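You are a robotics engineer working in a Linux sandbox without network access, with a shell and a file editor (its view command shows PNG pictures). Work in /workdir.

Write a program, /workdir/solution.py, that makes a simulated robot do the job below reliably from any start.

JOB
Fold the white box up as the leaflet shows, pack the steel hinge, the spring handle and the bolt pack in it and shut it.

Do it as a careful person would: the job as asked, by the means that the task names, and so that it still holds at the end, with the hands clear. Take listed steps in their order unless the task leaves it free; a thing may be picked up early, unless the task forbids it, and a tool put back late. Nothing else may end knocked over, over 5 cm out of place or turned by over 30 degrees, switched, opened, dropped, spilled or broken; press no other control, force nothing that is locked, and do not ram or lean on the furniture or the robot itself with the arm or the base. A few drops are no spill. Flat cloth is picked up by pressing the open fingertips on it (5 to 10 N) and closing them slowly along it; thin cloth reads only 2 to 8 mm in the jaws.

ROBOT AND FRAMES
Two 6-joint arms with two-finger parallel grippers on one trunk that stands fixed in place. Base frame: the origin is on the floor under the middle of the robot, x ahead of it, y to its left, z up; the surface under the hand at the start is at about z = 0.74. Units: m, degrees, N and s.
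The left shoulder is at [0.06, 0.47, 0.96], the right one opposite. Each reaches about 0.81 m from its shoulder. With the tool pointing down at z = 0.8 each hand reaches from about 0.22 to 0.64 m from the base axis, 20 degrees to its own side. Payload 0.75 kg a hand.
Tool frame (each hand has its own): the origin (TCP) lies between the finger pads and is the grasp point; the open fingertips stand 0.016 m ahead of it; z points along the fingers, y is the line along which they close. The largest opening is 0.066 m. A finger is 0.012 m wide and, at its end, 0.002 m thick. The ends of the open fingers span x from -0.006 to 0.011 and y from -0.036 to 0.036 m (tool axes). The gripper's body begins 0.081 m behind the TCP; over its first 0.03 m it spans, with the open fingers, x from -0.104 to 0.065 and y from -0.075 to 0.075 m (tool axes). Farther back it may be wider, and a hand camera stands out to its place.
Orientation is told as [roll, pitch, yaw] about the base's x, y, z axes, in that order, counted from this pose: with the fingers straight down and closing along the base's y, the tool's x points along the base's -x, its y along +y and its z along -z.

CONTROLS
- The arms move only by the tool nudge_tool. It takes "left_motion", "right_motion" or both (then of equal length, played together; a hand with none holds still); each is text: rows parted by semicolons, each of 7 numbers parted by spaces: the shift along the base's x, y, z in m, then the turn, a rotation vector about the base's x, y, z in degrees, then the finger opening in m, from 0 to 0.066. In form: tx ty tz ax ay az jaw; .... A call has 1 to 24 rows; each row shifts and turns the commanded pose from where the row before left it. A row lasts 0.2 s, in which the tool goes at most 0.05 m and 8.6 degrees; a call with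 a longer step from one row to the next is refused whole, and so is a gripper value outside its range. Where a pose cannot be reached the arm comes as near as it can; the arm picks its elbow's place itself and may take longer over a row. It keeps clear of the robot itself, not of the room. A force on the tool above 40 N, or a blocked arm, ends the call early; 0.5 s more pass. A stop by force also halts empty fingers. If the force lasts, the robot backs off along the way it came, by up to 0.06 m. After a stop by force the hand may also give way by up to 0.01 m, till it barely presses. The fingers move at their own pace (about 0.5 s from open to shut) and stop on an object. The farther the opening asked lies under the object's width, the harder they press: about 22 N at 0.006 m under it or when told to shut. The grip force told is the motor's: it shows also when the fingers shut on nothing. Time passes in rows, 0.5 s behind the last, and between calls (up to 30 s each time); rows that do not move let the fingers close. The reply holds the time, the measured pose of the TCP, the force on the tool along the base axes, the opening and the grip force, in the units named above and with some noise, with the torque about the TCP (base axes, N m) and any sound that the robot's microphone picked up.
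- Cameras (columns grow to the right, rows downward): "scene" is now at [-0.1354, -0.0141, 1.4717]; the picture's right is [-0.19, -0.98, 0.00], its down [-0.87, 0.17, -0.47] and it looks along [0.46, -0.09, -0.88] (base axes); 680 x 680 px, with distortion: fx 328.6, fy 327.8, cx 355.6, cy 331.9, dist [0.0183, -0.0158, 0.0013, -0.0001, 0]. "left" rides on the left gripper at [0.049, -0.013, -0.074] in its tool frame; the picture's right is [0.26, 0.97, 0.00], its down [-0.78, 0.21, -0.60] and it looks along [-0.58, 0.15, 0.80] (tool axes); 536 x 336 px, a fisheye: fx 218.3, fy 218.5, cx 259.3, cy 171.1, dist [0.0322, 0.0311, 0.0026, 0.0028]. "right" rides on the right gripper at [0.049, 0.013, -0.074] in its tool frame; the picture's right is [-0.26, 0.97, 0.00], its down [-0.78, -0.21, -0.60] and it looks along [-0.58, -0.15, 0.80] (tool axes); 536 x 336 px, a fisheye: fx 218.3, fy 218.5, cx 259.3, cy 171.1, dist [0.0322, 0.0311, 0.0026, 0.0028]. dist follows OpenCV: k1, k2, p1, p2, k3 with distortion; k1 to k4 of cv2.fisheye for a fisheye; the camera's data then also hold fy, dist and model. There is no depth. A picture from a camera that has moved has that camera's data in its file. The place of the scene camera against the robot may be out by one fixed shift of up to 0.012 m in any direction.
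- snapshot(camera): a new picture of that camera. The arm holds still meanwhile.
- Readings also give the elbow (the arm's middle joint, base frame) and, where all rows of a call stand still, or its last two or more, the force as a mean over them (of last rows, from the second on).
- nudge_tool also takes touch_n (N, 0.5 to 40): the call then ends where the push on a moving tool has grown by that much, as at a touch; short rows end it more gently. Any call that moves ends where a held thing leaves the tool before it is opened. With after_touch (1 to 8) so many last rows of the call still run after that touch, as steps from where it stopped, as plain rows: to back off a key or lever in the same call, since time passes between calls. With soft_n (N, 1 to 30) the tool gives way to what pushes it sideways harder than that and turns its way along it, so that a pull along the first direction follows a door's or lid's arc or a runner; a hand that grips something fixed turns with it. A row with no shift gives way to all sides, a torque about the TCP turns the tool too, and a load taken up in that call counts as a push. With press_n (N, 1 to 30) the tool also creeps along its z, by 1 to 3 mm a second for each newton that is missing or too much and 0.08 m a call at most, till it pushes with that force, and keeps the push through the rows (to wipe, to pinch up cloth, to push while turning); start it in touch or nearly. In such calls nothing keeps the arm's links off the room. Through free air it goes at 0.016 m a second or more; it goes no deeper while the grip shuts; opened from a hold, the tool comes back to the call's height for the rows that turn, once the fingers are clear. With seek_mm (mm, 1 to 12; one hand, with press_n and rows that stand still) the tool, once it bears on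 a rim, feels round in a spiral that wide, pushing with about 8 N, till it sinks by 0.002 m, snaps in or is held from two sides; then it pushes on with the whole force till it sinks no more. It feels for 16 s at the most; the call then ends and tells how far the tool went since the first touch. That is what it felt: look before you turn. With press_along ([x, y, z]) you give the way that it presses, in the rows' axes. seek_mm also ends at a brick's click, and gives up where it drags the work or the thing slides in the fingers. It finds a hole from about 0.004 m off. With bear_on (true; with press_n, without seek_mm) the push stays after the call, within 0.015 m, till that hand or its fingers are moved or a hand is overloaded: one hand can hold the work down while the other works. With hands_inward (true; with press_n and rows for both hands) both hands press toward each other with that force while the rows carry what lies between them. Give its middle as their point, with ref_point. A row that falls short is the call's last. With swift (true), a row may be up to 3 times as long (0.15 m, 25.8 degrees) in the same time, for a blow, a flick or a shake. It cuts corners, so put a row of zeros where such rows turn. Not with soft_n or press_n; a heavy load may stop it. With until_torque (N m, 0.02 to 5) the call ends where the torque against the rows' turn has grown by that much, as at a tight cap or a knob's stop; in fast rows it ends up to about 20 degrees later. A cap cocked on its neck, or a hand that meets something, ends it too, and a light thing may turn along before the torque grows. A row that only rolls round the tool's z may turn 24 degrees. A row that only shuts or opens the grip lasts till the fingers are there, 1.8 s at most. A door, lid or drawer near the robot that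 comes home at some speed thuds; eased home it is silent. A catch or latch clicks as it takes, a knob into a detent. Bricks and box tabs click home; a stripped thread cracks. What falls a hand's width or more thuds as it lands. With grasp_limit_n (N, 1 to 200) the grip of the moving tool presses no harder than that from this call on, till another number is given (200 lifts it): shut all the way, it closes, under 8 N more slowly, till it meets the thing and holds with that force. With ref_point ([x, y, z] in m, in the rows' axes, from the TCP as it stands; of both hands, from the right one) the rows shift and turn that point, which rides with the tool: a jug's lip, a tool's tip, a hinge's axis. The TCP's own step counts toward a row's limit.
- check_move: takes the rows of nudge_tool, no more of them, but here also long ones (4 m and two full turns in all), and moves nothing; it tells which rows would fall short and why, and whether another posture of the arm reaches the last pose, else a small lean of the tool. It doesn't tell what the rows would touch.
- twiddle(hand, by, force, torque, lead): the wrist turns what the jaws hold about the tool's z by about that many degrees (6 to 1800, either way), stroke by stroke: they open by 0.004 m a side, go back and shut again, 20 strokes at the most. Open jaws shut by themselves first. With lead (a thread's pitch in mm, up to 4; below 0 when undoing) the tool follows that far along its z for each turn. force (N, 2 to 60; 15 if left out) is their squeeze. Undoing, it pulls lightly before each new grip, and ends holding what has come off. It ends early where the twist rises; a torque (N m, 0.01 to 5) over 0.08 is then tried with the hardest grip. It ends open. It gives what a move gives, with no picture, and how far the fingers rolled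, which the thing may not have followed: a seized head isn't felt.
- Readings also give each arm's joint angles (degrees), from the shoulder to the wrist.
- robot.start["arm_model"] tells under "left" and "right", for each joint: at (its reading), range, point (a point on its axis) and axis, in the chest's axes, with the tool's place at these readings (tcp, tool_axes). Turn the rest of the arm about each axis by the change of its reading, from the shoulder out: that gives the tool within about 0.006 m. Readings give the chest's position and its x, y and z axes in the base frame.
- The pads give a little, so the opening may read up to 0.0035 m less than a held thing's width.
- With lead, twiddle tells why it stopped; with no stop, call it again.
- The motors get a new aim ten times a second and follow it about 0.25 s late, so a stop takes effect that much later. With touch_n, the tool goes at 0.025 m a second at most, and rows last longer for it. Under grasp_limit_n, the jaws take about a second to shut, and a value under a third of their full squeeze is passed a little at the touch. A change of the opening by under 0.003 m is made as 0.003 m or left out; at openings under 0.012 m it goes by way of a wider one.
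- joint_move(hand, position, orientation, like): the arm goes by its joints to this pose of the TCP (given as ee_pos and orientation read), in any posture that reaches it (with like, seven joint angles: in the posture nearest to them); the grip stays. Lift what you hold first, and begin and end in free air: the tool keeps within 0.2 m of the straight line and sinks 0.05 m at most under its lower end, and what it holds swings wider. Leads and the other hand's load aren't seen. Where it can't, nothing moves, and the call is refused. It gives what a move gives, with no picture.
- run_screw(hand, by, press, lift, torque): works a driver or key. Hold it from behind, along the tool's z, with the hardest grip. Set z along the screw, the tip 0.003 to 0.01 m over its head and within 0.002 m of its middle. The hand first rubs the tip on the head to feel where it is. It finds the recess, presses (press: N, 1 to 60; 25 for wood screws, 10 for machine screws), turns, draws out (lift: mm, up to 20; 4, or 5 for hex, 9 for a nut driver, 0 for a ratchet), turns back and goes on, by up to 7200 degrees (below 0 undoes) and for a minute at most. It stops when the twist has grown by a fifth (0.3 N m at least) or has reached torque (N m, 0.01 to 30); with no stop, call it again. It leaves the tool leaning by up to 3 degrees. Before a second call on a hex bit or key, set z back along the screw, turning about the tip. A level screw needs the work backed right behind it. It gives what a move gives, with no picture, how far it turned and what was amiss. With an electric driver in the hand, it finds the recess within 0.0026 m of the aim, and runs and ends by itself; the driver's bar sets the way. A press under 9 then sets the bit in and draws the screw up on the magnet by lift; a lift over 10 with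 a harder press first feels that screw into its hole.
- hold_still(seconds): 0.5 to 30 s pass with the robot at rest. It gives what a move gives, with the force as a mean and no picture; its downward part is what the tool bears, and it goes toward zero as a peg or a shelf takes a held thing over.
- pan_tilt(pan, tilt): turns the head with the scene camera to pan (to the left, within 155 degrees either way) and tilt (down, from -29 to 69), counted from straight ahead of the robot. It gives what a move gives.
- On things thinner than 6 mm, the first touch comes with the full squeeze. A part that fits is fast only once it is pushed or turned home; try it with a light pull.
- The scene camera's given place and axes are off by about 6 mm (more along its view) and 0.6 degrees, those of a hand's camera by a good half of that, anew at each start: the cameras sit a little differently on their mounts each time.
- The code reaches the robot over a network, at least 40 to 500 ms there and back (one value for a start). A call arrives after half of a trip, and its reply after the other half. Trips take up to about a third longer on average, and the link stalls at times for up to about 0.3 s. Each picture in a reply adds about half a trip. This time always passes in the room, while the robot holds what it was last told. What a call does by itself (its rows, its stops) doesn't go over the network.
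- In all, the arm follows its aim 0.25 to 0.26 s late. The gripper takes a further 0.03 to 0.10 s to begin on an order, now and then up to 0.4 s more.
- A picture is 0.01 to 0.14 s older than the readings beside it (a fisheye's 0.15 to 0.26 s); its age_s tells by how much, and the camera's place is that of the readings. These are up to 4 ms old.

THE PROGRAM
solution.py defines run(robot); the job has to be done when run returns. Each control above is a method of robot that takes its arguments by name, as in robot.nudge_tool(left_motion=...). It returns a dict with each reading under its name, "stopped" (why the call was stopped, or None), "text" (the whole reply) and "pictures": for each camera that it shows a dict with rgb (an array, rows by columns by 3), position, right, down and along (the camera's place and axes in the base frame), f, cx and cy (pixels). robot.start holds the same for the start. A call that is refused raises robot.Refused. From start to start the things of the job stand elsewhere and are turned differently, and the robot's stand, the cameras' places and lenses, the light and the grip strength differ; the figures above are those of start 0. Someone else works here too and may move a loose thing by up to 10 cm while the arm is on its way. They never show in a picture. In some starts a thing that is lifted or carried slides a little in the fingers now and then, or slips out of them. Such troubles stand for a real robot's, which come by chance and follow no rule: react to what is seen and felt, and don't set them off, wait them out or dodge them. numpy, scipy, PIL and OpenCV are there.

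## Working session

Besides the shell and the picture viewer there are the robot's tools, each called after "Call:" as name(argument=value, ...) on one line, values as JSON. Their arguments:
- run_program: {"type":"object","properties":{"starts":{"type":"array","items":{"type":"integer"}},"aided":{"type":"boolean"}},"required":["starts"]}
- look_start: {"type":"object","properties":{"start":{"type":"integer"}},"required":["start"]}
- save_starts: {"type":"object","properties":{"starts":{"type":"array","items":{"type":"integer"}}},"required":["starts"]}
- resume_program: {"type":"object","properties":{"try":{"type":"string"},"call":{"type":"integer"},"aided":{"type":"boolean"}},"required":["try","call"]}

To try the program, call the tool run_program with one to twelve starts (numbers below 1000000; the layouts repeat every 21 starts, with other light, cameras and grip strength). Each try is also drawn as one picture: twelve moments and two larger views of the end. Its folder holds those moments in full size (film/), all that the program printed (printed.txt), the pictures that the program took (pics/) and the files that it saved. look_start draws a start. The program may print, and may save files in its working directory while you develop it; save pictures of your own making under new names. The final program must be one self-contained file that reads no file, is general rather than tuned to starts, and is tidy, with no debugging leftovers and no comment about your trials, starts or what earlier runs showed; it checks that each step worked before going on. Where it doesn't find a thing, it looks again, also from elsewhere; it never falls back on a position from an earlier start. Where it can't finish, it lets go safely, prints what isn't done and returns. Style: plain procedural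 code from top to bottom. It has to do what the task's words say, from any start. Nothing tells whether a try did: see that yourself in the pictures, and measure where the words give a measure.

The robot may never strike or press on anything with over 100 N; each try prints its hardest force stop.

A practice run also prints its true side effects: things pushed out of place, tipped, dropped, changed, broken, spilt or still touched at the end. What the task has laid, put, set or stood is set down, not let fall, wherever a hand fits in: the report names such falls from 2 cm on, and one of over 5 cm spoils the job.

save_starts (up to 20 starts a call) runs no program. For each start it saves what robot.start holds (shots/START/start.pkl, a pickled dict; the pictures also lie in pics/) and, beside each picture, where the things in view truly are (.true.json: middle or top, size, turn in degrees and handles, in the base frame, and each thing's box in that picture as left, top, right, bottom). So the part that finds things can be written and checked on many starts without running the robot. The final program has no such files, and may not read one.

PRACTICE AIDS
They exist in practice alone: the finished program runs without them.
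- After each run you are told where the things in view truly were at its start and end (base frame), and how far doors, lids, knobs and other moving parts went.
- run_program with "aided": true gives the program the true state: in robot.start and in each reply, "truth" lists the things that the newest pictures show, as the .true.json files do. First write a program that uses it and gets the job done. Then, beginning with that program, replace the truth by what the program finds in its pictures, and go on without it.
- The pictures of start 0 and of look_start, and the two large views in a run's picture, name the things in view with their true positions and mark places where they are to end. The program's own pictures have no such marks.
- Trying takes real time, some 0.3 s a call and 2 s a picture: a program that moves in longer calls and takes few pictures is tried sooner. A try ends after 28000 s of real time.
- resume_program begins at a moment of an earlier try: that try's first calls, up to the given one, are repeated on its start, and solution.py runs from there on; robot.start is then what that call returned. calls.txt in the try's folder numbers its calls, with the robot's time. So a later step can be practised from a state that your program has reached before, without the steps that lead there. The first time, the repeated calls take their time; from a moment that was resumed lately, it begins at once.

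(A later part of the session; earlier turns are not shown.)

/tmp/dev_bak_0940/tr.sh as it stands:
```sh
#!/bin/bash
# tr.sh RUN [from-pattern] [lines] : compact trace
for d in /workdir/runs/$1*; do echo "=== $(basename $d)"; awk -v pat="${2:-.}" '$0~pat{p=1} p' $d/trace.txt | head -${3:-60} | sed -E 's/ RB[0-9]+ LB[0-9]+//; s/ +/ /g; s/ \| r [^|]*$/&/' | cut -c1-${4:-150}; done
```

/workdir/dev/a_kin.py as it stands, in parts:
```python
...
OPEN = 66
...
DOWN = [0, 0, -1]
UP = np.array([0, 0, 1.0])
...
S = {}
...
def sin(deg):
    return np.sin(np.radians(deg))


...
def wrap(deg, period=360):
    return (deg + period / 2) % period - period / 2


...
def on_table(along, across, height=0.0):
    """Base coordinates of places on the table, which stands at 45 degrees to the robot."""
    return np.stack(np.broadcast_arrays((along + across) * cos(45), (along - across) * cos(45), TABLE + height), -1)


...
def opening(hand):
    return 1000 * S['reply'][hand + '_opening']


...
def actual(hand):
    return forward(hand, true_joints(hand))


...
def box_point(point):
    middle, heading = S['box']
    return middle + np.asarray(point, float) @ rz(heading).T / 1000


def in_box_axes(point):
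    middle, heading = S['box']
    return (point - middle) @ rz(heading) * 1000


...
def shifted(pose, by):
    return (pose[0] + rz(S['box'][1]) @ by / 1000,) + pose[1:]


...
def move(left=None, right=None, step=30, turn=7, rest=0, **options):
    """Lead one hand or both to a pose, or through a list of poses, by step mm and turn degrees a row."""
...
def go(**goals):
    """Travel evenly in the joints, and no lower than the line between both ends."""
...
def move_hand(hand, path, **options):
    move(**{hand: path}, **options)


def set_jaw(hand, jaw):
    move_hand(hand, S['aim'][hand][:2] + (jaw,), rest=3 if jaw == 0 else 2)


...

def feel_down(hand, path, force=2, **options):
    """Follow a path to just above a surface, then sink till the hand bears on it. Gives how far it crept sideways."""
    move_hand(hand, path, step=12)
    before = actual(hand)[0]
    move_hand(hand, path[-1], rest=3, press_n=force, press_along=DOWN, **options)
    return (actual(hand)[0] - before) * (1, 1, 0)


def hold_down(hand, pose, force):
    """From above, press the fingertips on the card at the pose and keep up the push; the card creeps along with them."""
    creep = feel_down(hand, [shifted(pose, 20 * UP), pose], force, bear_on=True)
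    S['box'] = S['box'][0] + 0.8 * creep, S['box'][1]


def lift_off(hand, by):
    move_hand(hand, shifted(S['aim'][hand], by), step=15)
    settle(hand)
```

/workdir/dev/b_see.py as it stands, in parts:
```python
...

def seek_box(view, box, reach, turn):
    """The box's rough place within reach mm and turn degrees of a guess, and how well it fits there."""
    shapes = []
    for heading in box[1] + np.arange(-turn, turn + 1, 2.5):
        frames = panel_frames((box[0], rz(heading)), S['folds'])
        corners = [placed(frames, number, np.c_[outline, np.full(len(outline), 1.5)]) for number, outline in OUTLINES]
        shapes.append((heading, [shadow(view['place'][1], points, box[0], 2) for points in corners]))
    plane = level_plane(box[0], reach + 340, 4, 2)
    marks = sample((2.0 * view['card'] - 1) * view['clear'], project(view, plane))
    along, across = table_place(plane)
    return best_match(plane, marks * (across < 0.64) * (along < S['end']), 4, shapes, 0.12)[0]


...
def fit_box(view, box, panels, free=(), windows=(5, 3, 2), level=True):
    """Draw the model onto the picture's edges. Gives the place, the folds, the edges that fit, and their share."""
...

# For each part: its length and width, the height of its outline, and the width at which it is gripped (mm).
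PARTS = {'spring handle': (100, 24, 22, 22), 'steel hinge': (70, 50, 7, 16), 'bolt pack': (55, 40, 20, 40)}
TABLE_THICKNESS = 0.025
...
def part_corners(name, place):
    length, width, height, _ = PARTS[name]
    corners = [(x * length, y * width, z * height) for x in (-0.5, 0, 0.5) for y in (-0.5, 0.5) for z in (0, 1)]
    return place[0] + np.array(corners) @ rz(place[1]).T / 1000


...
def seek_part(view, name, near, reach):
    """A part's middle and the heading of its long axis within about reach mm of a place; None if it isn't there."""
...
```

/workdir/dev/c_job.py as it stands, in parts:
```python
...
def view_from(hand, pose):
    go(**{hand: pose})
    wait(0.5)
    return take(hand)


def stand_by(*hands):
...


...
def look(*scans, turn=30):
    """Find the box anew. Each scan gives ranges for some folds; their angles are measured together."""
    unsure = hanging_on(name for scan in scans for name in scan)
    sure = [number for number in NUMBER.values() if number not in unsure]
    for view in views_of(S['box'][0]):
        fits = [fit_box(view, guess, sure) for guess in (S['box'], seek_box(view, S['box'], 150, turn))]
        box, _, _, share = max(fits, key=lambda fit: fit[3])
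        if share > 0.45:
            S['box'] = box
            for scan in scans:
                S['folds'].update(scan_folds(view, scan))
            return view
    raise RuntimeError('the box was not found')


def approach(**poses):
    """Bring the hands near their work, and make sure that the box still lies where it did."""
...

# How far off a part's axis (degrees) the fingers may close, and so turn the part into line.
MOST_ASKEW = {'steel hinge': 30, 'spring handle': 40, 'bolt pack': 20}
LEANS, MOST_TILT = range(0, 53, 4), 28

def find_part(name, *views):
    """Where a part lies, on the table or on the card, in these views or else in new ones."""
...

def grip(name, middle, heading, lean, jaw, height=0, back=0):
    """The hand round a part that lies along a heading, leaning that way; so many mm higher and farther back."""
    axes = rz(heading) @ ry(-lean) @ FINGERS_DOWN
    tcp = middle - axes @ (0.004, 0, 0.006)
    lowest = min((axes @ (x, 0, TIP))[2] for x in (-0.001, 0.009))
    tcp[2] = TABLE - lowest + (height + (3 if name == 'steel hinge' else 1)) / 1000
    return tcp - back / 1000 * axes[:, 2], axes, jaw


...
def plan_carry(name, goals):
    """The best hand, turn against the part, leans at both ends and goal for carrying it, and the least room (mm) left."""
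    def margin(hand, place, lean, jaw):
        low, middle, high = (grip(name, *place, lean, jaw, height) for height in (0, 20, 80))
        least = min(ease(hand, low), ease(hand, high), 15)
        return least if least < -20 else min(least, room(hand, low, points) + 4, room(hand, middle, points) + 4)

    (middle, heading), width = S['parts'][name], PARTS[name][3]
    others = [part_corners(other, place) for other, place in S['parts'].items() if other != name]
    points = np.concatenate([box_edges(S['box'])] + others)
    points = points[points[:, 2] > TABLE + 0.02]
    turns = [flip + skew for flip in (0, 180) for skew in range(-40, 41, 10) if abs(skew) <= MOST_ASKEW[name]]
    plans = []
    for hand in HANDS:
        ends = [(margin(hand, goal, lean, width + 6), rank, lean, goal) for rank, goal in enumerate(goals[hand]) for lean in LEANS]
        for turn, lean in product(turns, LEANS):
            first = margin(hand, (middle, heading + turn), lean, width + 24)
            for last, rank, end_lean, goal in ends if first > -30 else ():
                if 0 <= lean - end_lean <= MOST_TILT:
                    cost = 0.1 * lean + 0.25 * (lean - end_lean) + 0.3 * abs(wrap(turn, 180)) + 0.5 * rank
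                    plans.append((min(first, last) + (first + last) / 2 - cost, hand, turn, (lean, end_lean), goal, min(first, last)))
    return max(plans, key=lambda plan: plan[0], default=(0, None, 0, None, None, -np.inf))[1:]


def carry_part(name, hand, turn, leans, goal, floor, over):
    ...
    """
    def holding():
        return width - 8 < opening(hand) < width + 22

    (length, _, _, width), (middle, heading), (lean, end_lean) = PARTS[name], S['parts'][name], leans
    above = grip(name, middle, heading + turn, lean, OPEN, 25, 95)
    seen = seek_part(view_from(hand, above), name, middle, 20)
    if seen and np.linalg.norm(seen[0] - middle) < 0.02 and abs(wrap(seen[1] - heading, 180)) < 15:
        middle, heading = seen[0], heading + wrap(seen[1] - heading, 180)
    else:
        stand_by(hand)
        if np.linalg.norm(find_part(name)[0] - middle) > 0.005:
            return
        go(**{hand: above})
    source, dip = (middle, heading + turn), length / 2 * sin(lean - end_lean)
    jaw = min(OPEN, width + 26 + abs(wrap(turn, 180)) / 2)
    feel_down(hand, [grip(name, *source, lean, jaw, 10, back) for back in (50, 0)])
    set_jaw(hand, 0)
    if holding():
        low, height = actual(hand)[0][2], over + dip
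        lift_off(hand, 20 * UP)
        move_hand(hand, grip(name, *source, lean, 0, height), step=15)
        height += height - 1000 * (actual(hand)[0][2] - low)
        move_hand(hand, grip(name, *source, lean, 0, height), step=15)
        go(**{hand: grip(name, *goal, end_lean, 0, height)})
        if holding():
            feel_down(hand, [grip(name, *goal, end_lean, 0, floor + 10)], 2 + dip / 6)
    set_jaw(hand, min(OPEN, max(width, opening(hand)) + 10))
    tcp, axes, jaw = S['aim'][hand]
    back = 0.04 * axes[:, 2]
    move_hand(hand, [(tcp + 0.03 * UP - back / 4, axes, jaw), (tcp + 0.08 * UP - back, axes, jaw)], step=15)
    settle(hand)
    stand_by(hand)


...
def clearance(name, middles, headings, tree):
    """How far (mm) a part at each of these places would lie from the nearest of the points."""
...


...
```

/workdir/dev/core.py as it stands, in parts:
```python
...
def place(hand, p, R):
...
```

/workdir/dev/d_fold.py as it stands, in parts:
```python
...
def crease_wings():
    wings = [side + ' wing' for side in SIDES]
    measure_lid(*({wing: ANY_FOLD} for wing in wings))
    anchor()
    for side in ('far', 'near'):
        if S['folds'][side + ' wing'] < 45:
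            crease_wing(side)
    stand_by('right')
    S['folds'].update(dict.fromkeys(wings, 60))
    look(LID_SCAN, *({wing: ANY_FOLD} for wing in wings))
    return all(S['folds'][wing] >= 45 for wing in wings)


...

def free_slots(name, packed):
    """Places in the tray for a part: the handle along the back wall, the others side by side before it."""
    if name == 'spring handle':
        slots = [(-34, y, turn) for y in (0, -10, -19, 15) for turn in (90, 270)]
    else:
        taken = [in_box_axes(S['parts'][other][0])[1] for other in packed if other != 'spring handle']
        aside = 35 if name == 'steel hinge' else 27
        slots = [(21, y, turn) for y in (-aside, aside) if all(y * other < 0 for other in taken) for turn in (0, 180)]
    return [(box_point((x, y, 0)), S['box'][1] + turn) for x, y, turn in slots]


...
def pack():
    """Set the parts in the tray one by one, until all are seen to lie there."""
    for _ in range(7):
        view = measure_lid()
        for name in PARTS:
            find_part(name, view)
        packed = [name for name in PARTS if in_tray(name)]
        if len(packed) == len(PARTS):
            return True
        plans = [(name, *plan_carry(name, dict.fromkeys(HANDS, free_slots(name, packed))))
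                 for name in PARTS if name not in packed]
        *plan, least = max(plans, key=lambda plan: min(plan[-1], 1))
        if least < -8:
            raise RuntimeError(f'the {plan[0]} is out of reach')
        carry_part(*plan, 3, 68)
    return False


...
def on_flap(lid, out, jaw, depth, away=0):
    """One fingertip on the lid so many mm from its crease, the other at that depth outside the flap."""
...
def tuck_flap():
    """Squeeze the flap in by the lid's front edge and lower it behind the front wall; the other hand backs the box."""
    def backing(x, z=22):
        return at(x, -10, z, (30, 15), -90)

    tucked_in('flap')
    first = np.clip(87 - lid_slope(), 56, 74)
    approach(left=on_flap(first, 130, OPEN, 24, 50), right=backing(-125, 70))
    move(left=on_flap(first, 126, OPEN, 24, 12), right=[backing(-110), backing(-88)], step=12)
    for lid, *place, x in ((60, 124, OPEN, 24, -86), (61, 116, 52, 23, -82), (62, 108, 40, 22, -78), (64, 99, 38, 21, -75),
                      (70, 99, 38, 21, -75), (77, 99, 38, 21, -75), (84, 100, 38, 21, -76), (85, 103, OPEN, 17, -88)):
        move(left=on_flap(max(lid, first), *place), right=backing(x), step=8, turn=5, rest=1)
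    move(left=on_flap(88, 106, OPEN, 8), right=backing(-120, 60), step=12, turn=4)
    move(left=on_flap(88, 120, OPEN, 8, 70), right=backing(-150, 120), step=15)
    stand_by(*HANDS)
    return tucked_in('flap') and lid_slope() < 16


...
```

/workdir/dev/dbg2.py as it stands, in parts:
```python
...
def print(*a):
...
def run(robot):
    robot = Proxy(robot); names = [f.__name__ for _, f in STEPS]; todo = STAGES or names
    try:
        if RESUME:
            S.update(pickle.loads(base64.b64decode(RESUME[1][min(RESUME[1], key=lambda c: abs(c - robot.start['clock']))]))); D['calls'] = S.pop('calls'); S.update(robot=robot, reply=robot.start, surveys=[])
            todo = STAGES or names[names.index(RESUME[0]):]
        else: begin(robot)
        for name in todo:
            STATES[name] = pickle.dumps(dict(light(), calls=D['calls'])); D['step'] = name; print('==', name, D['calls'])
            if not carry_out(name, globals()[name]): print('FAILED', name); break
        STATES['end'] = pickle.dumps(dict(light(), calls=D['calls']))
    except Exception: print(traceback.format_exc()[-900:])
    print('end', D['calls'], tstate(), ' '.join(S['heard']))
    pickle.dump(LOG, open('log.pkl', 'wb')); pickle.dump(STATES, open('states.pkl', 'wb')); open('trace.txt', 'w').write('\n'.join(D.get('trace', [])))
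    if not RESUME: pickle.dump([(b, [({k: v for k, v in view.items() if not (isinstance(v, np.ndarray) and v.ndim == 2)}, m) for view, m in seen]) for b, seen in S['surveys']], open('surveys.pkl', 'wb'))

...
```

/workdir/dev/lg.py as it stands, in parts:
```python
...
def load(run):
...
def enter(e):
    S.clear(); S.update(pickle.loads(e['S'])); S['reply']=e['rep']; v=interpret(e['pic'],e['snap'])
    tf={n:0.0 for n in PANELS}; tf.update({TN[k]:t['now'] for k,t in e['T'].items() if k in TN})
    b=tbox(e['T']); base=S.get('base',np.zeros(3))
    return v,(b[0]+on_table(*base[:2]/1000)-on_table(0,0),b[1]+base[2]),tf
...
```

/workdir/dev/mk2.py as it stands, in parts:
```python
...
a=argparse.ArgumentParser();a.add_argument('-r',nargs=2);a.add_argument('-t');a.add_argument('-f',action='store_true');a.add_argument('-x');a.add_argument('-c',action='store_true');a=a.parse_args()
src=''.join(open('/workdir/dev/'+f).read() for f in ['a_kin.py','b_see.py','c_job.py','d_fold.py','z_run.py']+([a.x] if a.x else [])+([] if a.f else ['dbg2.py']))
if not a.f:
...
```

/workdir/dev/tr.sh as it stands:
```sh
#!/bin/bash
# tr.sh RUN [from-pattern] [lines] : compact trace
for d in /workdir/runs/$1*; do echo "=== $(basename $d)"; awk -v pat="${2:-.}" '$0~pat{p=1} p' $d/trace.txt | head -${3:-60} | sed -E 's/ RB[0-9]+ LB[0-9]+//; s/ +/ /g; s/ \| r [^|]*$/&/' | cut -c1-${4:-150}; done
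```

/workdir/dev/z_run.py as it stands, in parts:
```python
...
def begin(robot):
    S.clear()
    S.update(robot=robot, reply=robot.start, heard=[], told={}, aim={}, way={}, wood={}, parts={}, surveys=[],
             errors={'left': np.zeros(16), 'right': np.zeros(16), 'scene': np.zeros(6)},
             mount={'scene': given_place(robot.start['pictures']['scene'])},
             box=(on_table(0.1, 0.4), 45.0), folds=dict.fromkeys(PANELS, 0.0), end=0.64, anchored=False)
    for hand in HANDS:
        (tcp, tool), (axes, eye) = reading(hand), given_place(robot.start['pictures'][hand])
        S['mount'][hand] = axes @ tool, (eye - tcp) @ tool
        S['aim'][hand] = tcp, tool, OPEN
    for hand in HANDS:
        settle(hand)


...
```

```bash
cd /workdir/dev; python3 - <<'E'
def edit(p,*pairs):
    s=open(p).read()
    for a,b in pairs:
        assert s.count(a)==1,(p,a,s.count(a)); s=s.replace(a,b)
    open(p,'w').write(s)
edit('a_kin.py',('''def feel_down(hand, path, force=2, **options):
    """Follow a path to just above a surface, then sink till the hand bears on it. Gives how far it crept sideways."""
    move_hand(hand, path, step=12)
    before = actual(hand)[0]
    move_hand(hand, path[-1], rest=3, press_n=force, press_along=DOWN, **options)
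    return (actual(hand)[0] - before) * (1, 1, 0)


def hold_down(hand, pose, force):
    """From above, press the fingertips on the card at the pose and keep up the push; the card creeps along with them."""
    creep = feel_down(hand, [shifted(pose, 20 * UP), pose], force, bear_on=True)
    S['box'] = S['box'][0] + 0.8 * creep, S['box'][1]
''','''def feel_down(hand, path, force=2):
    """Follow a path to a little above a surface, then sink till the hand bears on it."""
    move_hand(hand, path, step=12)
    move_hand(hand, path[-1], rest=10, press_n=force, press_along=DOWN)


def hold_down(hand, pose, force):
    """From above, press the fingertips on the card at the pose and keep up the push; the card creeps along with them."""
    move_hand(hand, [shifted(pose, 20 * UP), pose], step=12)
    before = actual(hand)[0]
    move_hand(hand, pose, rest=3, press_n=force, press_along=DOWN, bear_on=True)
    S['box'] = S['box'][0] + 0.8 * (actual(hand)[0] - before) * (1, 1, 0), S['box'][1]
'''))
edit('b_see.py',('''def seek_box(view, box, reach, turn):
    """The box's rough place within reach mm and turn degrees of a guess, and how well it fits there."""''','''def seek_box(view, box, reach, turn, rim_share=0.4):
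    """The box's rough place within reach mm and turn degrees of a guess."""'''),
("4, shapes, 0.12)[0]","4, shapes, rim_share)[0]"),
('''# For each part: its length and width, the height of its outline, and the width at which it is gripped (mm).
PARTS = {'spring handle': (100, 24, 22, 22), 'steel hinge': (70, 50, 7, 16), 'bolt pack': (55, 40, 20, 40)}''','''# For each part: its length and width, and the height of its outline (mm).
PARTS = {'spring handle': (100, 24, 22), 'steel hinge': (70, 50, 7), 'bolt pack': (55, 40, 20)}'''),
("length, width, height, _ = PARTS[name]","length, width, height = PARTS[name]"))
edit('c_job.py',('''        fits = [fit_box(view, guess, sure) for guess in (S['box'], seek_box(view, S['box'], 150, turn))]
        box, _, _, share''','''        guesses = [S['box']] + [seek_box(view, S['box'], 150, turn, rim_share) for rim_share in (0.4, 0.15)]
        box, _, _, share'''),
("max(fits, key=lambda fit: fit[3])","max((fit_box(view, guess, sure) for guess in guesses), key=lambda fit: fit[3])"),
('''# How far off a part's axis (degrees) the fingers may close, and so turn the part into line.
MOST_ASKEW = {'steel hinge': 30, 'spring handle': 40, 'bolt pack': 20}
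LEANS''','''# For each grip: its width, the widest opening before it (mm), and how far askew (degrees) the fingers may close.
GRIPS = {'spring handle': (22, OPEN, 40), 'steel hinge': (16, 44, 30), 'bolt pack': (40, OPEN, 20), 'leaves': (46, OPEN, 10)}
LEANS'''),
('''def grip(name, middle, heading, lean, jaw, height=0, back=0):
''','''def grip_for(name):
    """Where its knuckle gave no hold, the hinge may lie upturned; then it is taken by its leaves."""
    missed = sum(np.linalg.norm(place - S['parts'][name][0]) < 0.03 for place in S['missed'])
    return GRIPS['leaves' if name == 'steel hinge' and missed % 2 else name]


def grip(middle, heading, lean, jaw, height=0, back=0):
'''),
("(height + (3 if name == 'steel hinge' else 1)) / 1000","(height + 1) / 1000"),
("(grip(name, *place, lean, jaw, height) for","(grip(*place, lean, jaw, height) for"),
("(middle, heading), width = S['parts'][name], PARTS[name][3]","(middle, heading), (width, _, askew) = S['parts'][name], grip_for(name)"),
("abs(skew) <= MOST_ASKEW[name]]","abs(skew) <= askew]"),
("lean, width + 24)","lean, min(OPEN, width + 24))"))
s=open('c_job.py').read()
a=s.index("    def holding():"); b=s.index("    set_jaw(hand, min(OPEN, max(width")
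s=s[:a]+'''    def holding():
        return width - 8 < opening(hand) < width + 20

    (width, widest, _), (middle, heading), (lean, end_lean) = grip_for(name), S['parts'][name], leans
    above = grip(middle, heading + turn, lean, OPEN, 25, 95)
    seen = seek_part(view_from(hand, above), name, middle, 20)
    if seen and np.linalg.norm(seen[0] - middle) < 0.02 and abs(wrap(seen[1] - heading, 180)) < 15:
        middle, heading = seen[0], heading + wrap(seen[1] - heading, 180)
    else:
        stand_by(hand)
        if np.linalg.norm(find_part(name)[0] - middle) > 0.005:
            return
        go(**{hand: above})
    source, dip = (middle, heading + turn), PARTS[name][0] / 2 * sin(lean - end_lean)
    jaw = min(widest, width + 26 + abs(wrap(turn, 180)) / 2)
    feel_down(hand, [grip(*source, lean, jaw, 13, back) for back in (50, 0)])
    set_jaw(hand, 0)
    low, height = actual(hand)[0][2], over + dip
    if holding():
        lift_off(hand, 20 * UP)
    if holding():
        move_hand(hand, grip(*source, lean, 0, height), step=15)
        height += height - 1000 * (actual(hand)[0][2] - low)
        move_hand(hand, grip(*source, lean, 0, height), step=15)
        go(**{hand: grip(*goal, end_lean, 0, height)})
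        S['parts'][name] = goal
    else:
        S['missed'].append(middle)
        goal, end_lean = source, lean
    if opening(hand) > 1.5:
        feel_down(hand, [grip(*goal, end_lean, 0, floor + 13)], 2 + dip / 6)
'''+s[b:]
open('c_job.py','w').write(s)
edit('z_run.py',("parts={}, surveys=[],","parts={}, missed=[], surveys=[],"))
edit('d_fold.py',('''def free_slots(name, packed):
    """Places in the tray for a part: the handle along the back wall, the others side by side before it."""
    if name == 'spring handle':
        slots = [(-34, y, turn) for y in (0, -10, -19, 15) for turn in (90, 270)]
    else:
        taken = [in_box_axes(S['parts'][other][0])[1] for other in packed if other != 'spring handle']
        aside = 35 if name == 'steel hinge' else 27
        slots = [(21, y, turn) for y in (-aside, aside) if all(y * other < 0 for other in taken) for turn in (0, 180)]
    return [(box_point((x, y, 0)), S['box'][1] + turn) for x, y, turn in slots]
''','''def free_slots(name):
    """Places in the tray for a part: the handle along the back wall, the others side by side before it."""
    if name == 'spring handle':
        slots = [(-34, y, turn) for y in (0, -10, -19, 15) for turn in (90, 270)]
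    else:
        aside = 35 if grip_for(name)[0] < 30 else 27
        slots = [(21, y, turn) for y in (-aside, aside) for turn in (0, 180)]
    slots = [(box_point((x, y, 0)), S['box'][1] + turn) for x, y, turn in slots]
    others = cKDTree([point[:2] for other, place in S['parts'].items() if other != name
                      for point in (place[0], *part_corners(other, place))])
    gaps = [min(clearance(name, *slot, others), 0) for slot in slots]
    return [slot for slot, gap in zip(slots, gaps) if gap > max(gaps) - 5]
'''),
("free_slots(name, packed))))\n                 for name","free_slots(name)))) for name"),
("        if S['folds'][side + ' wing'] < 45:","        if S['folds'][side + ' wing'] < 35:"),
("S['folds'][wing] >= 45 for","S['folds'][wing] >= 35 for"),
('''    approach(left=on_flap(first, 130, OPEN, 24, 50), right=backing(-125, 70))
    move(left=on_flap(first, 126, OPEN, 24, 12), right=[backing(-110), backing(-88)], step=12)
    for lid, *place, x in ((60, 124, OPEN, 24, -86), (61, 116, 52, 23, -82), (62, 108, 40, 22, -78), (64, 99, 38, 21, -75),
                      (70, 99, 38, 21, -75), (77, 99, 38, 21, -75), (84, 100, 38, 21, -76), (85, 103, OPEN, 17, -88)):
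''','''    approach(left=on_flap(first, 146, OPEN, 40, 50), right=backing(-125, 70))
    move(left=on_flap(first, 146, OPEN, 40, 14), right=[backing(-110), backing(-88)], step=12)
    for lid, *place, x in ((60, 142, OPEN, 41, -86), (60, 118, OPEN, 41, -84), (61, 102, 58, 37, -81), (62, 97, 46, 29, -78),
                           (64, 99, 38, 21, -75), (70, 99, 38, 21, -75), (77, 99, 38, 21, -75), (84, 100, 38, 21, -76),
                           (85, 103, OPEN, 17, -88)):
'''))
E
grep -n "S.update(pickle" dbg2.py; sed -i "s/S.update(robot=robot, reply=robot.start, surveys=\[\])/S.update(robot=robot, reply=robot.start, surveys=[]); S.setdefault('missed', [])/" dbg2.py; sed -i "s/S.clear(); S.update(pickle.loads(e\['S'\]));/S.clear(); S.update(pickle.loads(e['S'])); S.setdefault('missed',[]);/" lg.py; ./mk2.py -r 072_start120 tuck_flap
```

```text
74:            S.update(pickle.loads(base64.b64decode(RESUME[1][min(RESUME[1], key=lambda c: abs(c - robot.start['clock']))]))); D['calls'] = S.pop('calls'); S.update(robot=robot, reply=robot.start, surveys=[])
try 072_start120 call 461 1000.2
```

```bash
cd /workdir/dev; cat > ed.py <<'E'
def edit(p,*pairs):
    s=open('/workdir/dev/'+p).read()
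    for a,b in pairs:
        assert s.count(a)==1,(p,a,s.count(a)); s=s.replace(a,b)
    open('/workdir/dev/'+p,'w').write(s)
E
python3 - <<'E'
from ed import edit
edit('d_fold.py',('''    others = cKDTree([point[:2] for other, place in S['parts'].items() if other != name
                      for point in (place[0], *part_corners(other, place))])
    gaps = [min(clearance(name, *slot, others), 0) for slot in slots]
    return [slot for slot, gap in zip(slots, gaps) if gap > max(gaps) - 5]
''','''    others = [footprint(other, place) for other, place in S['parts'].items() if other != name]
    overlaps = [sum(cv2.intersectConvexConvex(footprint(name, slot), other)[0] for other in others) for slot in slots]
    return [slot for slot, area in zip(slots, overlaps) if area < min(overlaps) + 150]
'''),('''def free_slots(name):''','''def footprint(name, place):
    return cv2.convexHull(np.float32(1000 * part_corners(name, place)[:, :2]))


def free_slots(name):'''))
E
cat t12.py; cat > t35.py <<'E'
exec(open('lg.py').read())
for e in load('072_start98'):
    if e['step']=='pack' and e['snap']=='scene' and e['n']<470:
        v,b,tf=enter(e)
        for n in PARTS: S['parts'][n]=seek_part(v,n,on_table(0.3,0.42),300)
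        print(e['n'],[(n[:3],in_box_axes(S['parts'][n][0])[:2].round(),[int(round(in_box_axes(s[0])[1])) for s in free_slots(n)[::2]]) for n in PARTS if all(S['parts'].values())])
E
python3 t35.py; ./mk2.py -r 072_start120 tuck_flap
```

```text
exec(open('tb.py').read())
for s in range(20):
    st,T=shot(s); S['box']=tbox(T); S['end']=0.65
    for n in PARTS: S['parts'][n]=(np.array([*T[n]['centre'][:2],TABLE]),T[n]['yaw'])
    o='%2d '%s; sw=swept_by_work(); tree=cKDTree(sw[:,:2]); t=time.time()
    v=interpret(st['pictures']['scene'],'scene'); v['clear']|=True; v['wood']|=True
    def fp(n,sw,e=32): return free_places(n,v,np.concatenate([sw]+[part_corners(k,p) for k,p in S['parts'].items() if k!=n]),e)
    for it in range(4):
        way=[n for n in PARTS if clearance(n,*S['parts'][n],tree)<12]
        if not way: break
        n,h,tu,le,g,least=max([(n,*plan_carry(n,fp(n,sw))) for n in way],key=lambda p:min(p[-1],5)); S['parts'][n]=g
        o+=' %s %s%d,%d>%d m%.0f'%(n.split()[1][:3],h[0],tu,*le,least)
    S['box']=(on_table(0.285,0.262),74); S['folds'].update({'near side':89,'far side':89,'near front ear':90,'far front ear':90,'near back ear':85,'far back ear':85,'front wall':90,'wall top':82,'inner wall':98,'back wall':23,'lid':10,'near wing':60,'far wing':60,'flap':54})
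    for it in range(9):
        packed=[n for n in PARTS if in_tray(n)]
        if len(packed)==3: break
        plans=[(n,*plan_carry(n,dict.fromkeys(HANDS,free_slots(n,packed)))) for n in PARTS if n not in packed]
        n,h,tu,le,g,least=max(plans,key=lambda p:min(p[-1],1)); k=''
        S['parts'][n]=g; x,y,_=in_box_axes(g[0]); o+=' | %s %s%d,%d>%d y%.0f m%.0f'%(n.split()[1][:3],h[0],tu,*le,y,least)
    print(o,'t%.0f'%(time.time()-t))
372 [('spr', array([-205., -257.]), [0, -10, -19, 15]), ('ste', array([ 245., -134.]), [-35, 35]), ('bol', array([-124., -246.]), [-27, 27])]
390 [('spr', array([-36.,  -7.]), [0, -10, -19, 15]), ('ste', array([ 247., -135.]), [-35, 35]), ('bol', array([-124., -246.]), [-27, 27])]
407 [('spr', array([-36.,  -4.]), [0, -10, -19, 15]), ('ste', array([ 191., -111.]), [-35, 35]), ('bol', array([-124., -246.]), [-27, 27])]
423 [('spr', array([-36.,  -4.]), [0, -10, -19, 15]), ('ste', array([ 30., -69.]), [-35, 35]), ('bol', array([-124., -246.]), [27])]
434 [('spr', array([-18.,  13.]), [0, -10, -19, 15]), ('ste', array([ 30., -48.]), [-35]), ('bol', array([-121., -245.]), [27])]
436 [('spr', array([-37.,  -8.]), [0, -10, -19, 15]), ('ste', array([ 30., -50.]), [-35, 35]), ('bol', array([ -89., -286.]), [27])]
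443 [('spr', array([-40.,  -8.]), [0, -10, -19, 15]), ('ste', array([ 28., -58.]), [-35, 35]), ('bol', array([-137., -249.]), [27])]
444 [('spr', array([-39.,  -5.]), [0, -10, -19, 15]), ('ste', array([ 29., -53.]), [-35, 35]), ('bol', array([-133., -246.]), [27])]
462 []
463 []
468 []
try 072_start120 call 461 1000.2
```

Call:
resume_program(try="072_start120", call=461, aided=true)

```text
start 120: the program ran to its end; ended at 1051 s after 24 calls; force stops 0; side effects: none; picture: runs/073_start120/film.png
truly, at the start (base frame, m): white box middle [0.365, -0.189, 0.741], turned 171.0 degrees; steel hinge middle [0.476, 0.032, 0.749], turned -109.0 degrees; white box inside top [0.365, -0.191, 0.743], turned 171.0 degrees; spring handle middle [0.551, -0.003, 0.752], turned -130.0 degrees; bolt pack middle [0.621, -0.157, 0.75], turned -126.0 degrees; white box left back ear middle [0.461, -0.313, 0.741], turned to 0.0 degrees (shut 90.0, open 0.0); white box back wall middle [0.349, -0.296, 0.741], turned to -0.0 degrees (shut 90.0, open 0.0); white box left lid wing middle [0.434, -0.417, 0.741], turned to 0.0 degrees (shut 90.0, open 0.0); white box lid middle [0.333, -0.398, 0.741], turned to 0.0 degrees (shut 90.0, open 0.0); leaflet middle [0.511, -0.545, 0.873], turned -130.0 degrees; white box left side middle [0.477, -0.207, 0.741], turned to -0.0 degrees (shut 90.0, open 0.0); white box right front ear middle [0.27, -0.066, 0.741], turned to -0.0 degrees (shut 90.0, open 0.0); white box right back ear middle [0.237, -0.278, 0.741], turned to 0.0 degrees (shut 90.0, open 0.0); white box inner wall middle [0.391, -0.024, 0.741], turned to -0.0 degrees (shut 90.0, open 0.0); white box right lid wing middle [0.231, -0.386, 0.741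], turned to 0.0 degrees (shut 90.0, open 0.0); white box lid flap middle [0.318, -0.495, 0.741], turned to 0.0 degrees (shut 90.0, open 0.0)
truly, at the end (base frame, m): white box middle [0.395, 0.013, 0.741], turned 166.0 degrees; steel hinge middle [0.432, 0.03, 0.752], turned -103.0 degrees; white box inside top [0.394, 0.011, 0.743], turned 166.0 degrees; spring handle middle [0.382, -0.021, 0.755], turned -14.0 degrees; white box right front ear middle [0.358, 0.103, 0.768], turned to 89.6 degrees (shut 90.0, open 0.0); leaflet middle [0.511, -0.545, 0.873], turned -130.0 degrees; white box wall top middle [0.414, 0.089, 0.795], turned to 84.8 degrees (shut 90.0, open 0.0); white box front wall middle [0.415, 0.092, 0.768], turned to 89.5 degrees (shut 90.0, open 0.0); white box lid flap middle [0.412, 0.082, 0.773], turned to 90.8 degrees (shut 90.0, open 0.0); white box inner wall middle [0.413, 0.085, 0.769], turned to 94.4 degrees (shut 90.0, open 0.0); white box right lid wing middle [0.314, 0.032, 0.774], turned to 87.9 degrees (shut 90.0, open 0.0); white box right side middle [0.311, 0.034, 0.768], turned to 89.2 degrees (shut 90.0, open 0.0); white box left front ear middle [0.469, 0.075, 0.768], turned to 89.6 degrees (shut 90.0, open 0.0); white box lid middle [0.394, 0.008, 0.795], turned to 89.5 degrees (shut 90.0, open 0.0); white box back wall middle [0.375, -0.066, 0.768], turned to 90.5 degrees (shut 90.0, open 0.0); white box right back ear middle [0.32, -0.049, 0.768], turned to 90.0 degrees (shut 90.0, open 0.0)
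truly, parts that move: white box left back ear turns from 90 (shut) to 0 (open) degrees: 0 at the start, -5.7 to 149.8 on the way, 90 at the end; white box back wall turns from 90 (shut) to 0 (open) degrees: -0 at the start, -0.7 to 90.5 on the way, 90.5 at the end; white box left lid wing turns from 90 (shut) to 0 (open) degrees: 0 at the start, -0.5 to 113.2 on the way, 88 at the end; white box lid turns from 90 (shut) to 0 (open) degrees: 0 at the start, -0.6 to 89.5 on the way, 89.5 at the end; white box left side turns from 90 (shut) to 0 (open) degrees: -0 at the start, -0 to 137.4 on the way, 89.8 at the end; white box right front ear turns from 90 (shut) to 0 (open) degrees: -0 at the start, -12.3 to 139.2 on the way, 89.6 at the end; white box right back ear turns from 90 (shut) to 0 (open) degrees: 0 at the start, -12.3 to 150.9 on the way, 90 at the end; white box inner wall turns from 90 (shut) to 0 (open) degrees: -0 at the start, -0 to 107.4 on the way, 94.4 at the end
end 485 s288 n270 a76 RS89 LS90 RF90 LF90 RB90 LB90 FW90 WT85 IW94 BW90 LID90 LW88 RW88 FL91 click, click
```

```bash
cd /workdir/dev; ./tr.sh 073_start120 '== tuck_flap' 30 220 | sed -E 's/RS[0-9]+ LS.*IW[0-9]+//' | cut -c1-170; ./mk2.py -r 072_start98 pack
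```

```text
=== 073_start120
## == tuck_flap 461
## 462 look s 2,-1,1 BW~88 LID~66 FL~54 | s277 n274 a75 RS89 RF90 LF90 LB90 FW90 WT85 IW94 BW90 LID64 RW87 FL55
463 s277 n274 a75  BW90 LID64 LW88 RW87 FL55 | l 52,9,168 e -2,-1,2 F 4,5,0 j66 L-8 | r -127,-10,67 e -1,-1,-3 F -5,3,2 j0 L29
465 s279 n273 a75  BW90 LID64 LW88 RW87 FL55 | l 71,12,135 e -1,2,1 F -1,-1,2 j66 L-8 | r -92,-10,18 e -3,0,-4 F -7,4,2 j0 L29
466 s280 n273 a75  BW90 LID62 LW88 RW87 FL55 | l 73,10,122 e -1,-0,3 F -1,-1,3 j66 L-9 | r -90,-10,18 e -4,-0,-4 F -7,4,2 j0 L29
467 s281 n272 a75  BW90 LID61 LW88 RW87 FL68 | l 56,8,111 e 2,-1,3 F 5,5,2 j66 L-9 | r -89,-11,17 e -5,-1,-5 F -8,2,2 j0 L29
468 s283 n272 a75  BW90 LID61 LW88 RW87 FL102 | l 39,6,103 e 3,-4,3 F 5,4,1 j58 L-10 | r -88,-12,16 e -7,-2,-6 F -9,3,2 j0 L29
469 s284 n272 a75  BW89 LID62 LW88 RW87 FL128 | l 31,5,101 e 5,-5,4 F 6,6,2 j44 L-11 | r -87,-13,16 e -8,-3,-6 F -10,4,2 j0 L29
470 s286 n271 a76  BW86 LID61 LW88 RW87 FL139 | l 26,4,108 e 0,-6,11 F 8,5,7 j38 L-8 | r -86,-14,15 e -10,-4,-7 F -11,4,1 j0 L29
471 s286 n271 a76  BW86 LID67 LW88 RW87 FL140 | l 31,4,98 e 2,-6,12 F -1,-4,4 j38 L-14 | r -85,-14,15 e -10,-4,-7 F -10,4,1 j0 L29
472 s286 n271 a76  BW86 LID74 LW88 RW87 FL140 | l 34,4,85 e 2,-6,13 F 1,-2,4 j37 L-20 | r -85,-14,15 e -10,-4,-7 F -11,4,2 j0 L29
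473 s287 n272 a76  BW86 LID81 LW88 RW88 FL139 | l 39,3,69 e 4,-7,11 F 8,5,12 j38 L-27 | r -85,-15,15 e -9,-5,-7 F -5,-0,-0 j0 L29
474 s288 n270 a76  BW90 LID80 LW88 RW88 FL97 | l 49,9,66 e -5,-1,7 F 2,5,3 j66 L-10 | r -88,-8,18 e -0,2,-3 F 6,-4,-5 j0 L29
475 s288 n270 a76  BW90 LID83 LW88 RW88 FL95 | l 51,9,64 e -6,-1,7 F 2,4,2 j66 L-5 | r -122,-8,57 e -2,2,-3 F 4,-4,-4 j0 L29
476 s288 n270 a76  BW90 LID83 LW88 RW88 FL95 | l 67,11,130 e -2,1,3 F -0,-1,-4 j66 L-5 | r -151,-8,119 e -1,2,-1 F 5,-5,-3 j0 L29
477 s288 n270 a76  BW90 LID83 LW88 RW88 FL95 | l 270,164,227 e -0,1,7 F -1,-4,0 j66 L-4 | r -409,-3,242 e 0,1,2 F 3,-3,1 j66 L8
## 478 look s 2,-1,2 BW~88 LID~84 FL~94 | s288 n270 a76  BW90 LID83 LW88 RW88 FL95
## == press_lid 478
479 s288 n270 a76  BW90 LID83 LW88 RW88 FL95 | l 43,-2,115 e -2,-2,5 F 3,4,1 j0 L-10
481 s288 n270 a76  BW90 LID89 LW88 RW88 FL91 | l 43,-1,59 e -2,-1,4 F -0,0,4 j0 L-10
483 s288 n270 a76  BW90 LID90 LW88 RW88 FL91 | l 44,-0,122 e -1,0,2 F -1,-1,-4 j0 L-10
484 s288 n270 a76  BW90 LID90 LW88 RW88 FL91 | l 260,162,228 e -2,2,8 F -3,-3,-1 j66 L-4
## 485 look s 1,-1,1 BW~88 LID~90 FL~94 | s288 n270 a76  BW90 LID90 LW88 RW88 FL91
## end 485 s288 n270 a76  BW90 LID90 LW88 RW88 FL91 click, click
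try 072_start98 call 371 769.1
```

```bash
cd /workdir/dev; python3 - <<'E'
from ed import edit
edit('d_fold.py',('''(61, 102, 58, 37, -81), (62, 97, 46, 29, -78),
                           (64, 99, 38, 21, -75), (70, 99, 38, 21, -75), (77, 99, 38, 21, -75), (84, 100, 38, 21, -76),
                           (85, 103, OPEN, 17, -88)):''','''(61, 102, 58, 37, -81), (62, 104, 46, 29, -79),
                           (65, 104, 41, 23, -77), (71, 104, 41, 23, -77), (78, 104, 41, 23, -77), (85, 104, 41, 22, -77),
                           (85, 103, OPEN, 17, -88)):'''))
E
./mk2.py -r 072_start120 tuck_flap
```

```text
try 072_start120 call 461 1000.2
```

Call:
resume_program(try="072_start120", call=461, aided=true)

```text
start 120: the program ran to its end; ended at 1051 s after 24 calls; force stops 0; side effects: none; picture: runs/074_start120/film.png
truly, at the start (base frame, m): white box middle [0.365, -0.189, 0.741], turned 171.0 degrees; steel hinge middle [0.476, 0.032, 0.749], turned -109.0 degrees; white box inside top [0.365, -0.191, 0.743], turned 171.0 degrees; spring handle middle [0.551, -0.003, 0.752], turned -130.0 degrees; bolt pack middle [0.621, -0.157, 0.75], turned -126.0 degrees; white box left back ear middle [0.461, -0.313, 0.741], turned to 0.0 degrees (shut 90.0, open 0.0); white box back wall middle [0.349, -0.296, 0.741], turned to -0.0 degrees (shut 90.0, open 0.0); white box left lid wing middle [0.434, -0.417, 0.741], turned to 0.0 degrees (shut 90.0, open 0.0); white box lid middle [0.333, -0.398, 0.741], turned to 0.0 degrees (shut 90.0, open 0.0); leaflet middle [0.511, -0.545, 0.873], turned -130.0 degrees; white box left side middle [0.477, -0.207, 0.741], turned to -0.0 degrees (shut 90.0, open 0.0); white box right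 front ear middle [0.27, -0.066, 0.741], turned to -0.0 degrees (shut 90.0, open 0.0); white box right back ear middle [0.237, -0.278, 0.741], turned to 0.0 degrees (shut 90.0, open 0.0); white box inner wall middle [0.391, -0.024, 0.741], turned to -0.0 degrees (shut 90.0, open 0.0); white box right lid wing middle [0.231, -0.386, 0.741], turned to 0.0 degrees (shut 90.0, open 0.0); white box lid flap middle [0.318, -0.495, 0.741], turned to 0.0 degrees (shut 90.0, open 0.0)
truly, at the end (base frame, m): white box middle [0.392, 0.013, 0.741], turned 166.0 degrees; white box right front ear middle [0.354, 0.103, 0.768], turned to 89.6 degrees (shut 90.0, open 0.0); white box wall top middle [0.41, 0.089, 0.795], turned to 85.3 degrees (shut 90.0, open 0.0); leaflet middle [0.511, -0.545, 0.873], turned -130.0 degrees; white box front wall middle [0.411, 0.093, 0.768], turned to 89.5 degrees (shut 90.0, open 0.0); white box lid flap middle [0.409, 0.083, 0.773], turned to 90.3 degrees (shut 90.0, open 0.0); white box inner wall middle [0.409, 0.086, 0.769], turned to 93.9 degrees (shut 90.0, open 0.0); white box right lid wing middle [0.311, 0.031, 0.774], turned to 87.9 degrees (shut 90.0, open 0.0); white box right side middle [0.308, 0.033, 0.768], turned to 89.2 degrees (shut 90.0, open 0.0); white box lid middle [0.391, 0.008, 0.795], turned to 89.9 degrees (shut 90.0, open 0.0); white box back wall middle [0.373, -0.066, 0.768], turned to 90.1 degrees (shut 90.0, open 0.0); white box left side middle [0.476, -0.007, 0.768], turned to 89.9 degrees (shut 90.0, open 0.0)
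truly, parts that move: white box left back ear turns from 90 (shut) to 0 (open) degrees: 0 at the start, 0 to 0 on the way, 0 at the end; white box back wall turns from 90 (shut) to 0 (open) degrees: -0 at the start, -0 to 90.5 on the way, 90.1 at the end; white box left lid wing turns from 90 (shut) to 0 (open) degrees: 0 at the start, 0 to 0 on the way, 0 at the end; white box lid turns from 90 (shut) to 0 (open) degrees: 0 at the start, 0 to 89.9 on the way, 89.9 at the end; white box left side turns from 90 (shut) to 0 (open) degrees: -0 at the start, -0 to 90 on the way, 89.9 at the end; white box right front ear turns from 90 (shut) to 0 (open) degrees: -0 at the start, -0 to 89.6 on the way, 89.6 at the end; white box right back ear turns from 90 (shut) to 0 (open) degrees: 0 at the start, 0 to 0 on the way, 0 at the end; white box inner wall turns from 90 (shut) to 0 (open) degrees: -0 at the start, -0 to 94.4 on the way, 93.9 at the end
end 485 s286 n268 a76 RS89 LS90 FW90 WT85 IW94 BW90 LID90 RW88 FL90 click, click
```

```bash
cd /workdir/dev; ./tr.sh 074_start120 '== tuck_flap' 17 220 | sed -E 's/RS[0-9]+ LS.*IW[0-9]+//' | cut -c1-170; ./mk2.py -r 072_start98 pack
```

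```text
=== 074_start120
## == tuck_flap 461
## 462 look s 2,-1,2 BW~88 LID~66 FL~54 | s277 n274 a75  BW90 LID64 RW87 FL55
463 s277 n274 a75  BW90 LID64 RW87 FL55 | l 51,8,169 e -3,-2,3 F 5,6,-0 j66 L-9 | r -127,-10,67 e -2,-0,-3 F -5,3,2 j0 L30
465 s279 n273 a75  BW90 LID64 RW87 FL55 | l 70,11,136 e -1,1,2 F -1,-1,2 j66 L-8 | r -92,-10,17 e -4,0,-5 F -7,4,2 j0 L29
466 s280 n273 a75  BW90 LID63 RW87 FL55 | l 73,10,121 e -1,0,2 F -0,-0,2 j66 L-9 | r -90,-11,18 e -4,-1,-4 F -8,4,2 j0 L29
467 s281 n272 a75  BW90 LID62 RW87 FL65 | l 56,8,111 e 2,-2,3 F 4,5,1 j66 L-9 | r -89,-11,17 e -5,-1,-5 F -8,3,2 j0 L29
468 s281 n272 a75  BW90 LID61 RW87 FL101 | l 39,6,103 e 3,-4,3 F 5,5,2 j58 L-10 | r -88,-12,17 e -7,-2,-5 F -10,4,2 j0 L29
469 s283 n272 a76  BW90 LID61 RW87 FL119 | l 35,6,104 e 3,-3,3 F 6,6,1 j47 L-11 | r -87,-13,16 e -8,-3,-6 F -10,4,2 j0 L29
470 s284 n271 a76  BW90 LID62 RW87 FL129 | l 34,6,103 e 2,-4,7 F 7,7,4 j40 L-9 | r -86,-14,15 e -9,-4,-7 F -10,3,1 j0 L29
471 s284 n271 a76  BW90 LID68 RW87 FL129 | l 39,5,91 e 3,-4,7 F -2,-6,1 j40 L-15 | r -86,-14,15 e -9,-4,-7 F -9,3,1 j0 L29
472 s284 n271 a76  BW90 LID75 RW88 FL129 | l 42,6,77 e 4,-4,7 F 2,-3,3 j40 L-21 | r -86,-14,15 e -9,-4,-7 F -9,3,2 j0 L29
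473 s285 n271 a76  BW88 LID84 RW88 FL129 | l 44,6,61 e 4,-4,5 F 3,1,6 j41 L-27 | r -86,-14,15 e -9,-4,-7 F -9,3,1 j0 L29
474 s286 n268 a77  BW88 LID83 RW88 FL93 | l 49,9,66 e -5,-1,7 F 2,4,2 j66 L-10 | r -89,-8,18 e -1,2,-4 F 5,-5,-4 j0 L29
475 s286 n268 a76  BW90 LID84 RW88 FL95 | l 53,9,63 e -4,-1,6 F 3,5,2 j66 L-6 | r -122,-7,57 e -2,3,-3 F 4,-2,-3 j0 L29
476 s286 n268 a76  BW90 LID84 RW88 FL95 | l 66,11,130 e -2,1,3 F 0,0,-4 j66 L-5 | r -152,-7,119 e -2,3,-1 F 4,-4,-2 j0 L29
477 s286 n268 a76  BW90 LID84 RW88 FL95 | l 270,164,227 e -1,1,7 F -2,-5,1 j66 L-4 | r -410,-1,242 e -0,2,2 F 3,-3,2 j66 L8
## 478 look s 2,-1,2 BW~88 LID~87 FL~66 | s286 n268 a76  BW90 LID84 RW88 FL95
try 072_start98 call 371 769.1
```

Call:
resume_program(try="072_start98", call=371, aided=true)

```text
start 98: the program ran to its end; ended at 1064 s after 160 calls; force stops 0; side effects: none; picture: runs/075_start98/film.png
truly, at the start (base frame, m): white box middle [0.318, -0.22, 0.741], turned 118.0 degrees; steel hinge middle [0.472, 0.09, 0.749], turned -160.0 degrees; white box inside top [0.317, -0.22, 0.743], turned 118.0 degrees; spring handle middle [0.524, 0.011, 0.752], turned -154.0 degrees; bolt pack middle [0.596, -0.173, 0.75], turned -167.0 degrees; white box left side middle [0.371, -0.319, 0.741], turned to -0.0 degrees (shut 90.0, open 0.0); white box left front ear middle [0.466, -0.269, 0.741], turned to -0.0 degrees (shut 90.0, open 0.0); white box left back ear middle [0.276, -0.37, 0.741], turned to 0.0 degrees (shut 90.0, open 0.0); leaflet middle [0.525, -0.53, 0.873], turned -138.0 degrees; white box front wall middle [0.414, -0.169, 0.741], turned to -0.0 degrees (shut 90.0, open 0.0); white box right front ear middle [0.36, -0.069, 0.741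], turned to -0.0 degrees (shut 90.0, open 0.0); white box wall top middle [0.44, -0.155, 0.741], turned to -0.0 degrees (shut 90.0, open 0.0); white box back wall middle [0.222, -0.27, 0.741], turned to -0.0 degrees (shut 90.0, open 0.0); white box inner wall middle [0.466, -0.141, 0.741], turned to -0.0 degrees (shut 90.0, open 0.0); white box right side middle [0.265, -0.12, 0.741], turned to -0.0 degrees (shut 90.0, open 0.0); white box left lid wing middle [0.177, -0.411, 0.741], turned to 0.0 degrees (shut 90.0, open 0.0)
truly, at the end (base frame, m): white box middle [0.426, 0.026, 0.741], turned 175.0 degrees; steel hinge middle [0.461, 0.048, 0.752], turned 84.0 degrees; white box inside top [0.426, 0.024, 0.743], turned 175.0 degrees; bolt pack middle [0.397, 0.048, 0.753], turned -95.0 degrees; leaflet middle [0.525, -0.53, 0.873], turned -138.0 degrees; white box wall top middle [0.433, 0.104, 0.795], turned to 83.2 degrees (shut 90.0, open 0.0); white box front wall middle [0.434, 0.107, 0.768], turned to 89.5 degrees (shut 90.0, open 0.0); white box inner wall middle [0.433, 0.1, 0.769], turned to 96.0 degrees (shut 90.0, open 0.0); white box right lid wing middle [0.343, 0.032, 0.791], turned to 87.5 degrees (shut 90.0, open 0.0); white box right side middle [0.339, 0.034, 0.768], turned to 88.8 degrees (shut 90.0, open 0.0); white box lid middle [0.425, 0.016, 0.811], turned to 80.9 degrees (shut 90.0, open 0.0); white box left side middle [0.512, 0.018, 0.768], turned to 88.8 degrees (shut 90.0, open 0.0); white box back wall middle [0.418, -0.057, 0.768], turned to 86.9 degrees (shut 90.0, open 0.0)
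truly, parts that move: white box left side turns from 90 (shut) to 0 (open) degrees: -0 at the start, -0 to 137.8 on the way, 88.8 at the end; white box left front ear turns from 90 (shut) to 0 (open) degrees: -0 at the start, -6.5 to 145.1 on the way, 89.6 at the end; white box left back ear turns from 90 (shut) to 0 (open) degrees: 0 at the start, -6.5 to 150.6 on the way, 89.4 at the end; white box front wall turns from 90 (shut) to 0 (open) degrees: -0 at the start, -0 to 90.6 on the way, 89.5 at the end; white box right front ear turns from 90 (shut) to 0 (open) degrees: -0 at the start, -10.9 to 138.2 on the way, 89.6 at the end; white box wall top turns from 90 (shut) to 0 (open) degrees: -0 at the start, -0 to 100.9 on the way, 83.2 at the end; white box back wall turns from 90 (shut) to 0 (open) degrees: -0 at the start, -0.8 to 90.5 on the way, 86.9 at the end; white box inner wall turns from 90 (shut) to 0 (open) degrees: -0 at the start, -0 to 100.6 on the way, 96 at the end
   !! 400 ['stopped in row 1 (left hand): the held thing left the tool; the commanded pose is now the measured one']
It did not yet work to tuck_flap.
It did not yet work to tuck_flap.
   !! 520 ['stopped in row 3 (left hand): the held thing left the tool; the commanded pose is now the measured one']
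It did not yet work to tuck_flap.
FAILED tuck_flap
end 531 s320 n283 a85 RS89 LS89 RF90 LF90 RB90 LB89 FW90 WT83 IW96 BW87 LID81 LW85 RW88 FL93 click, click
```

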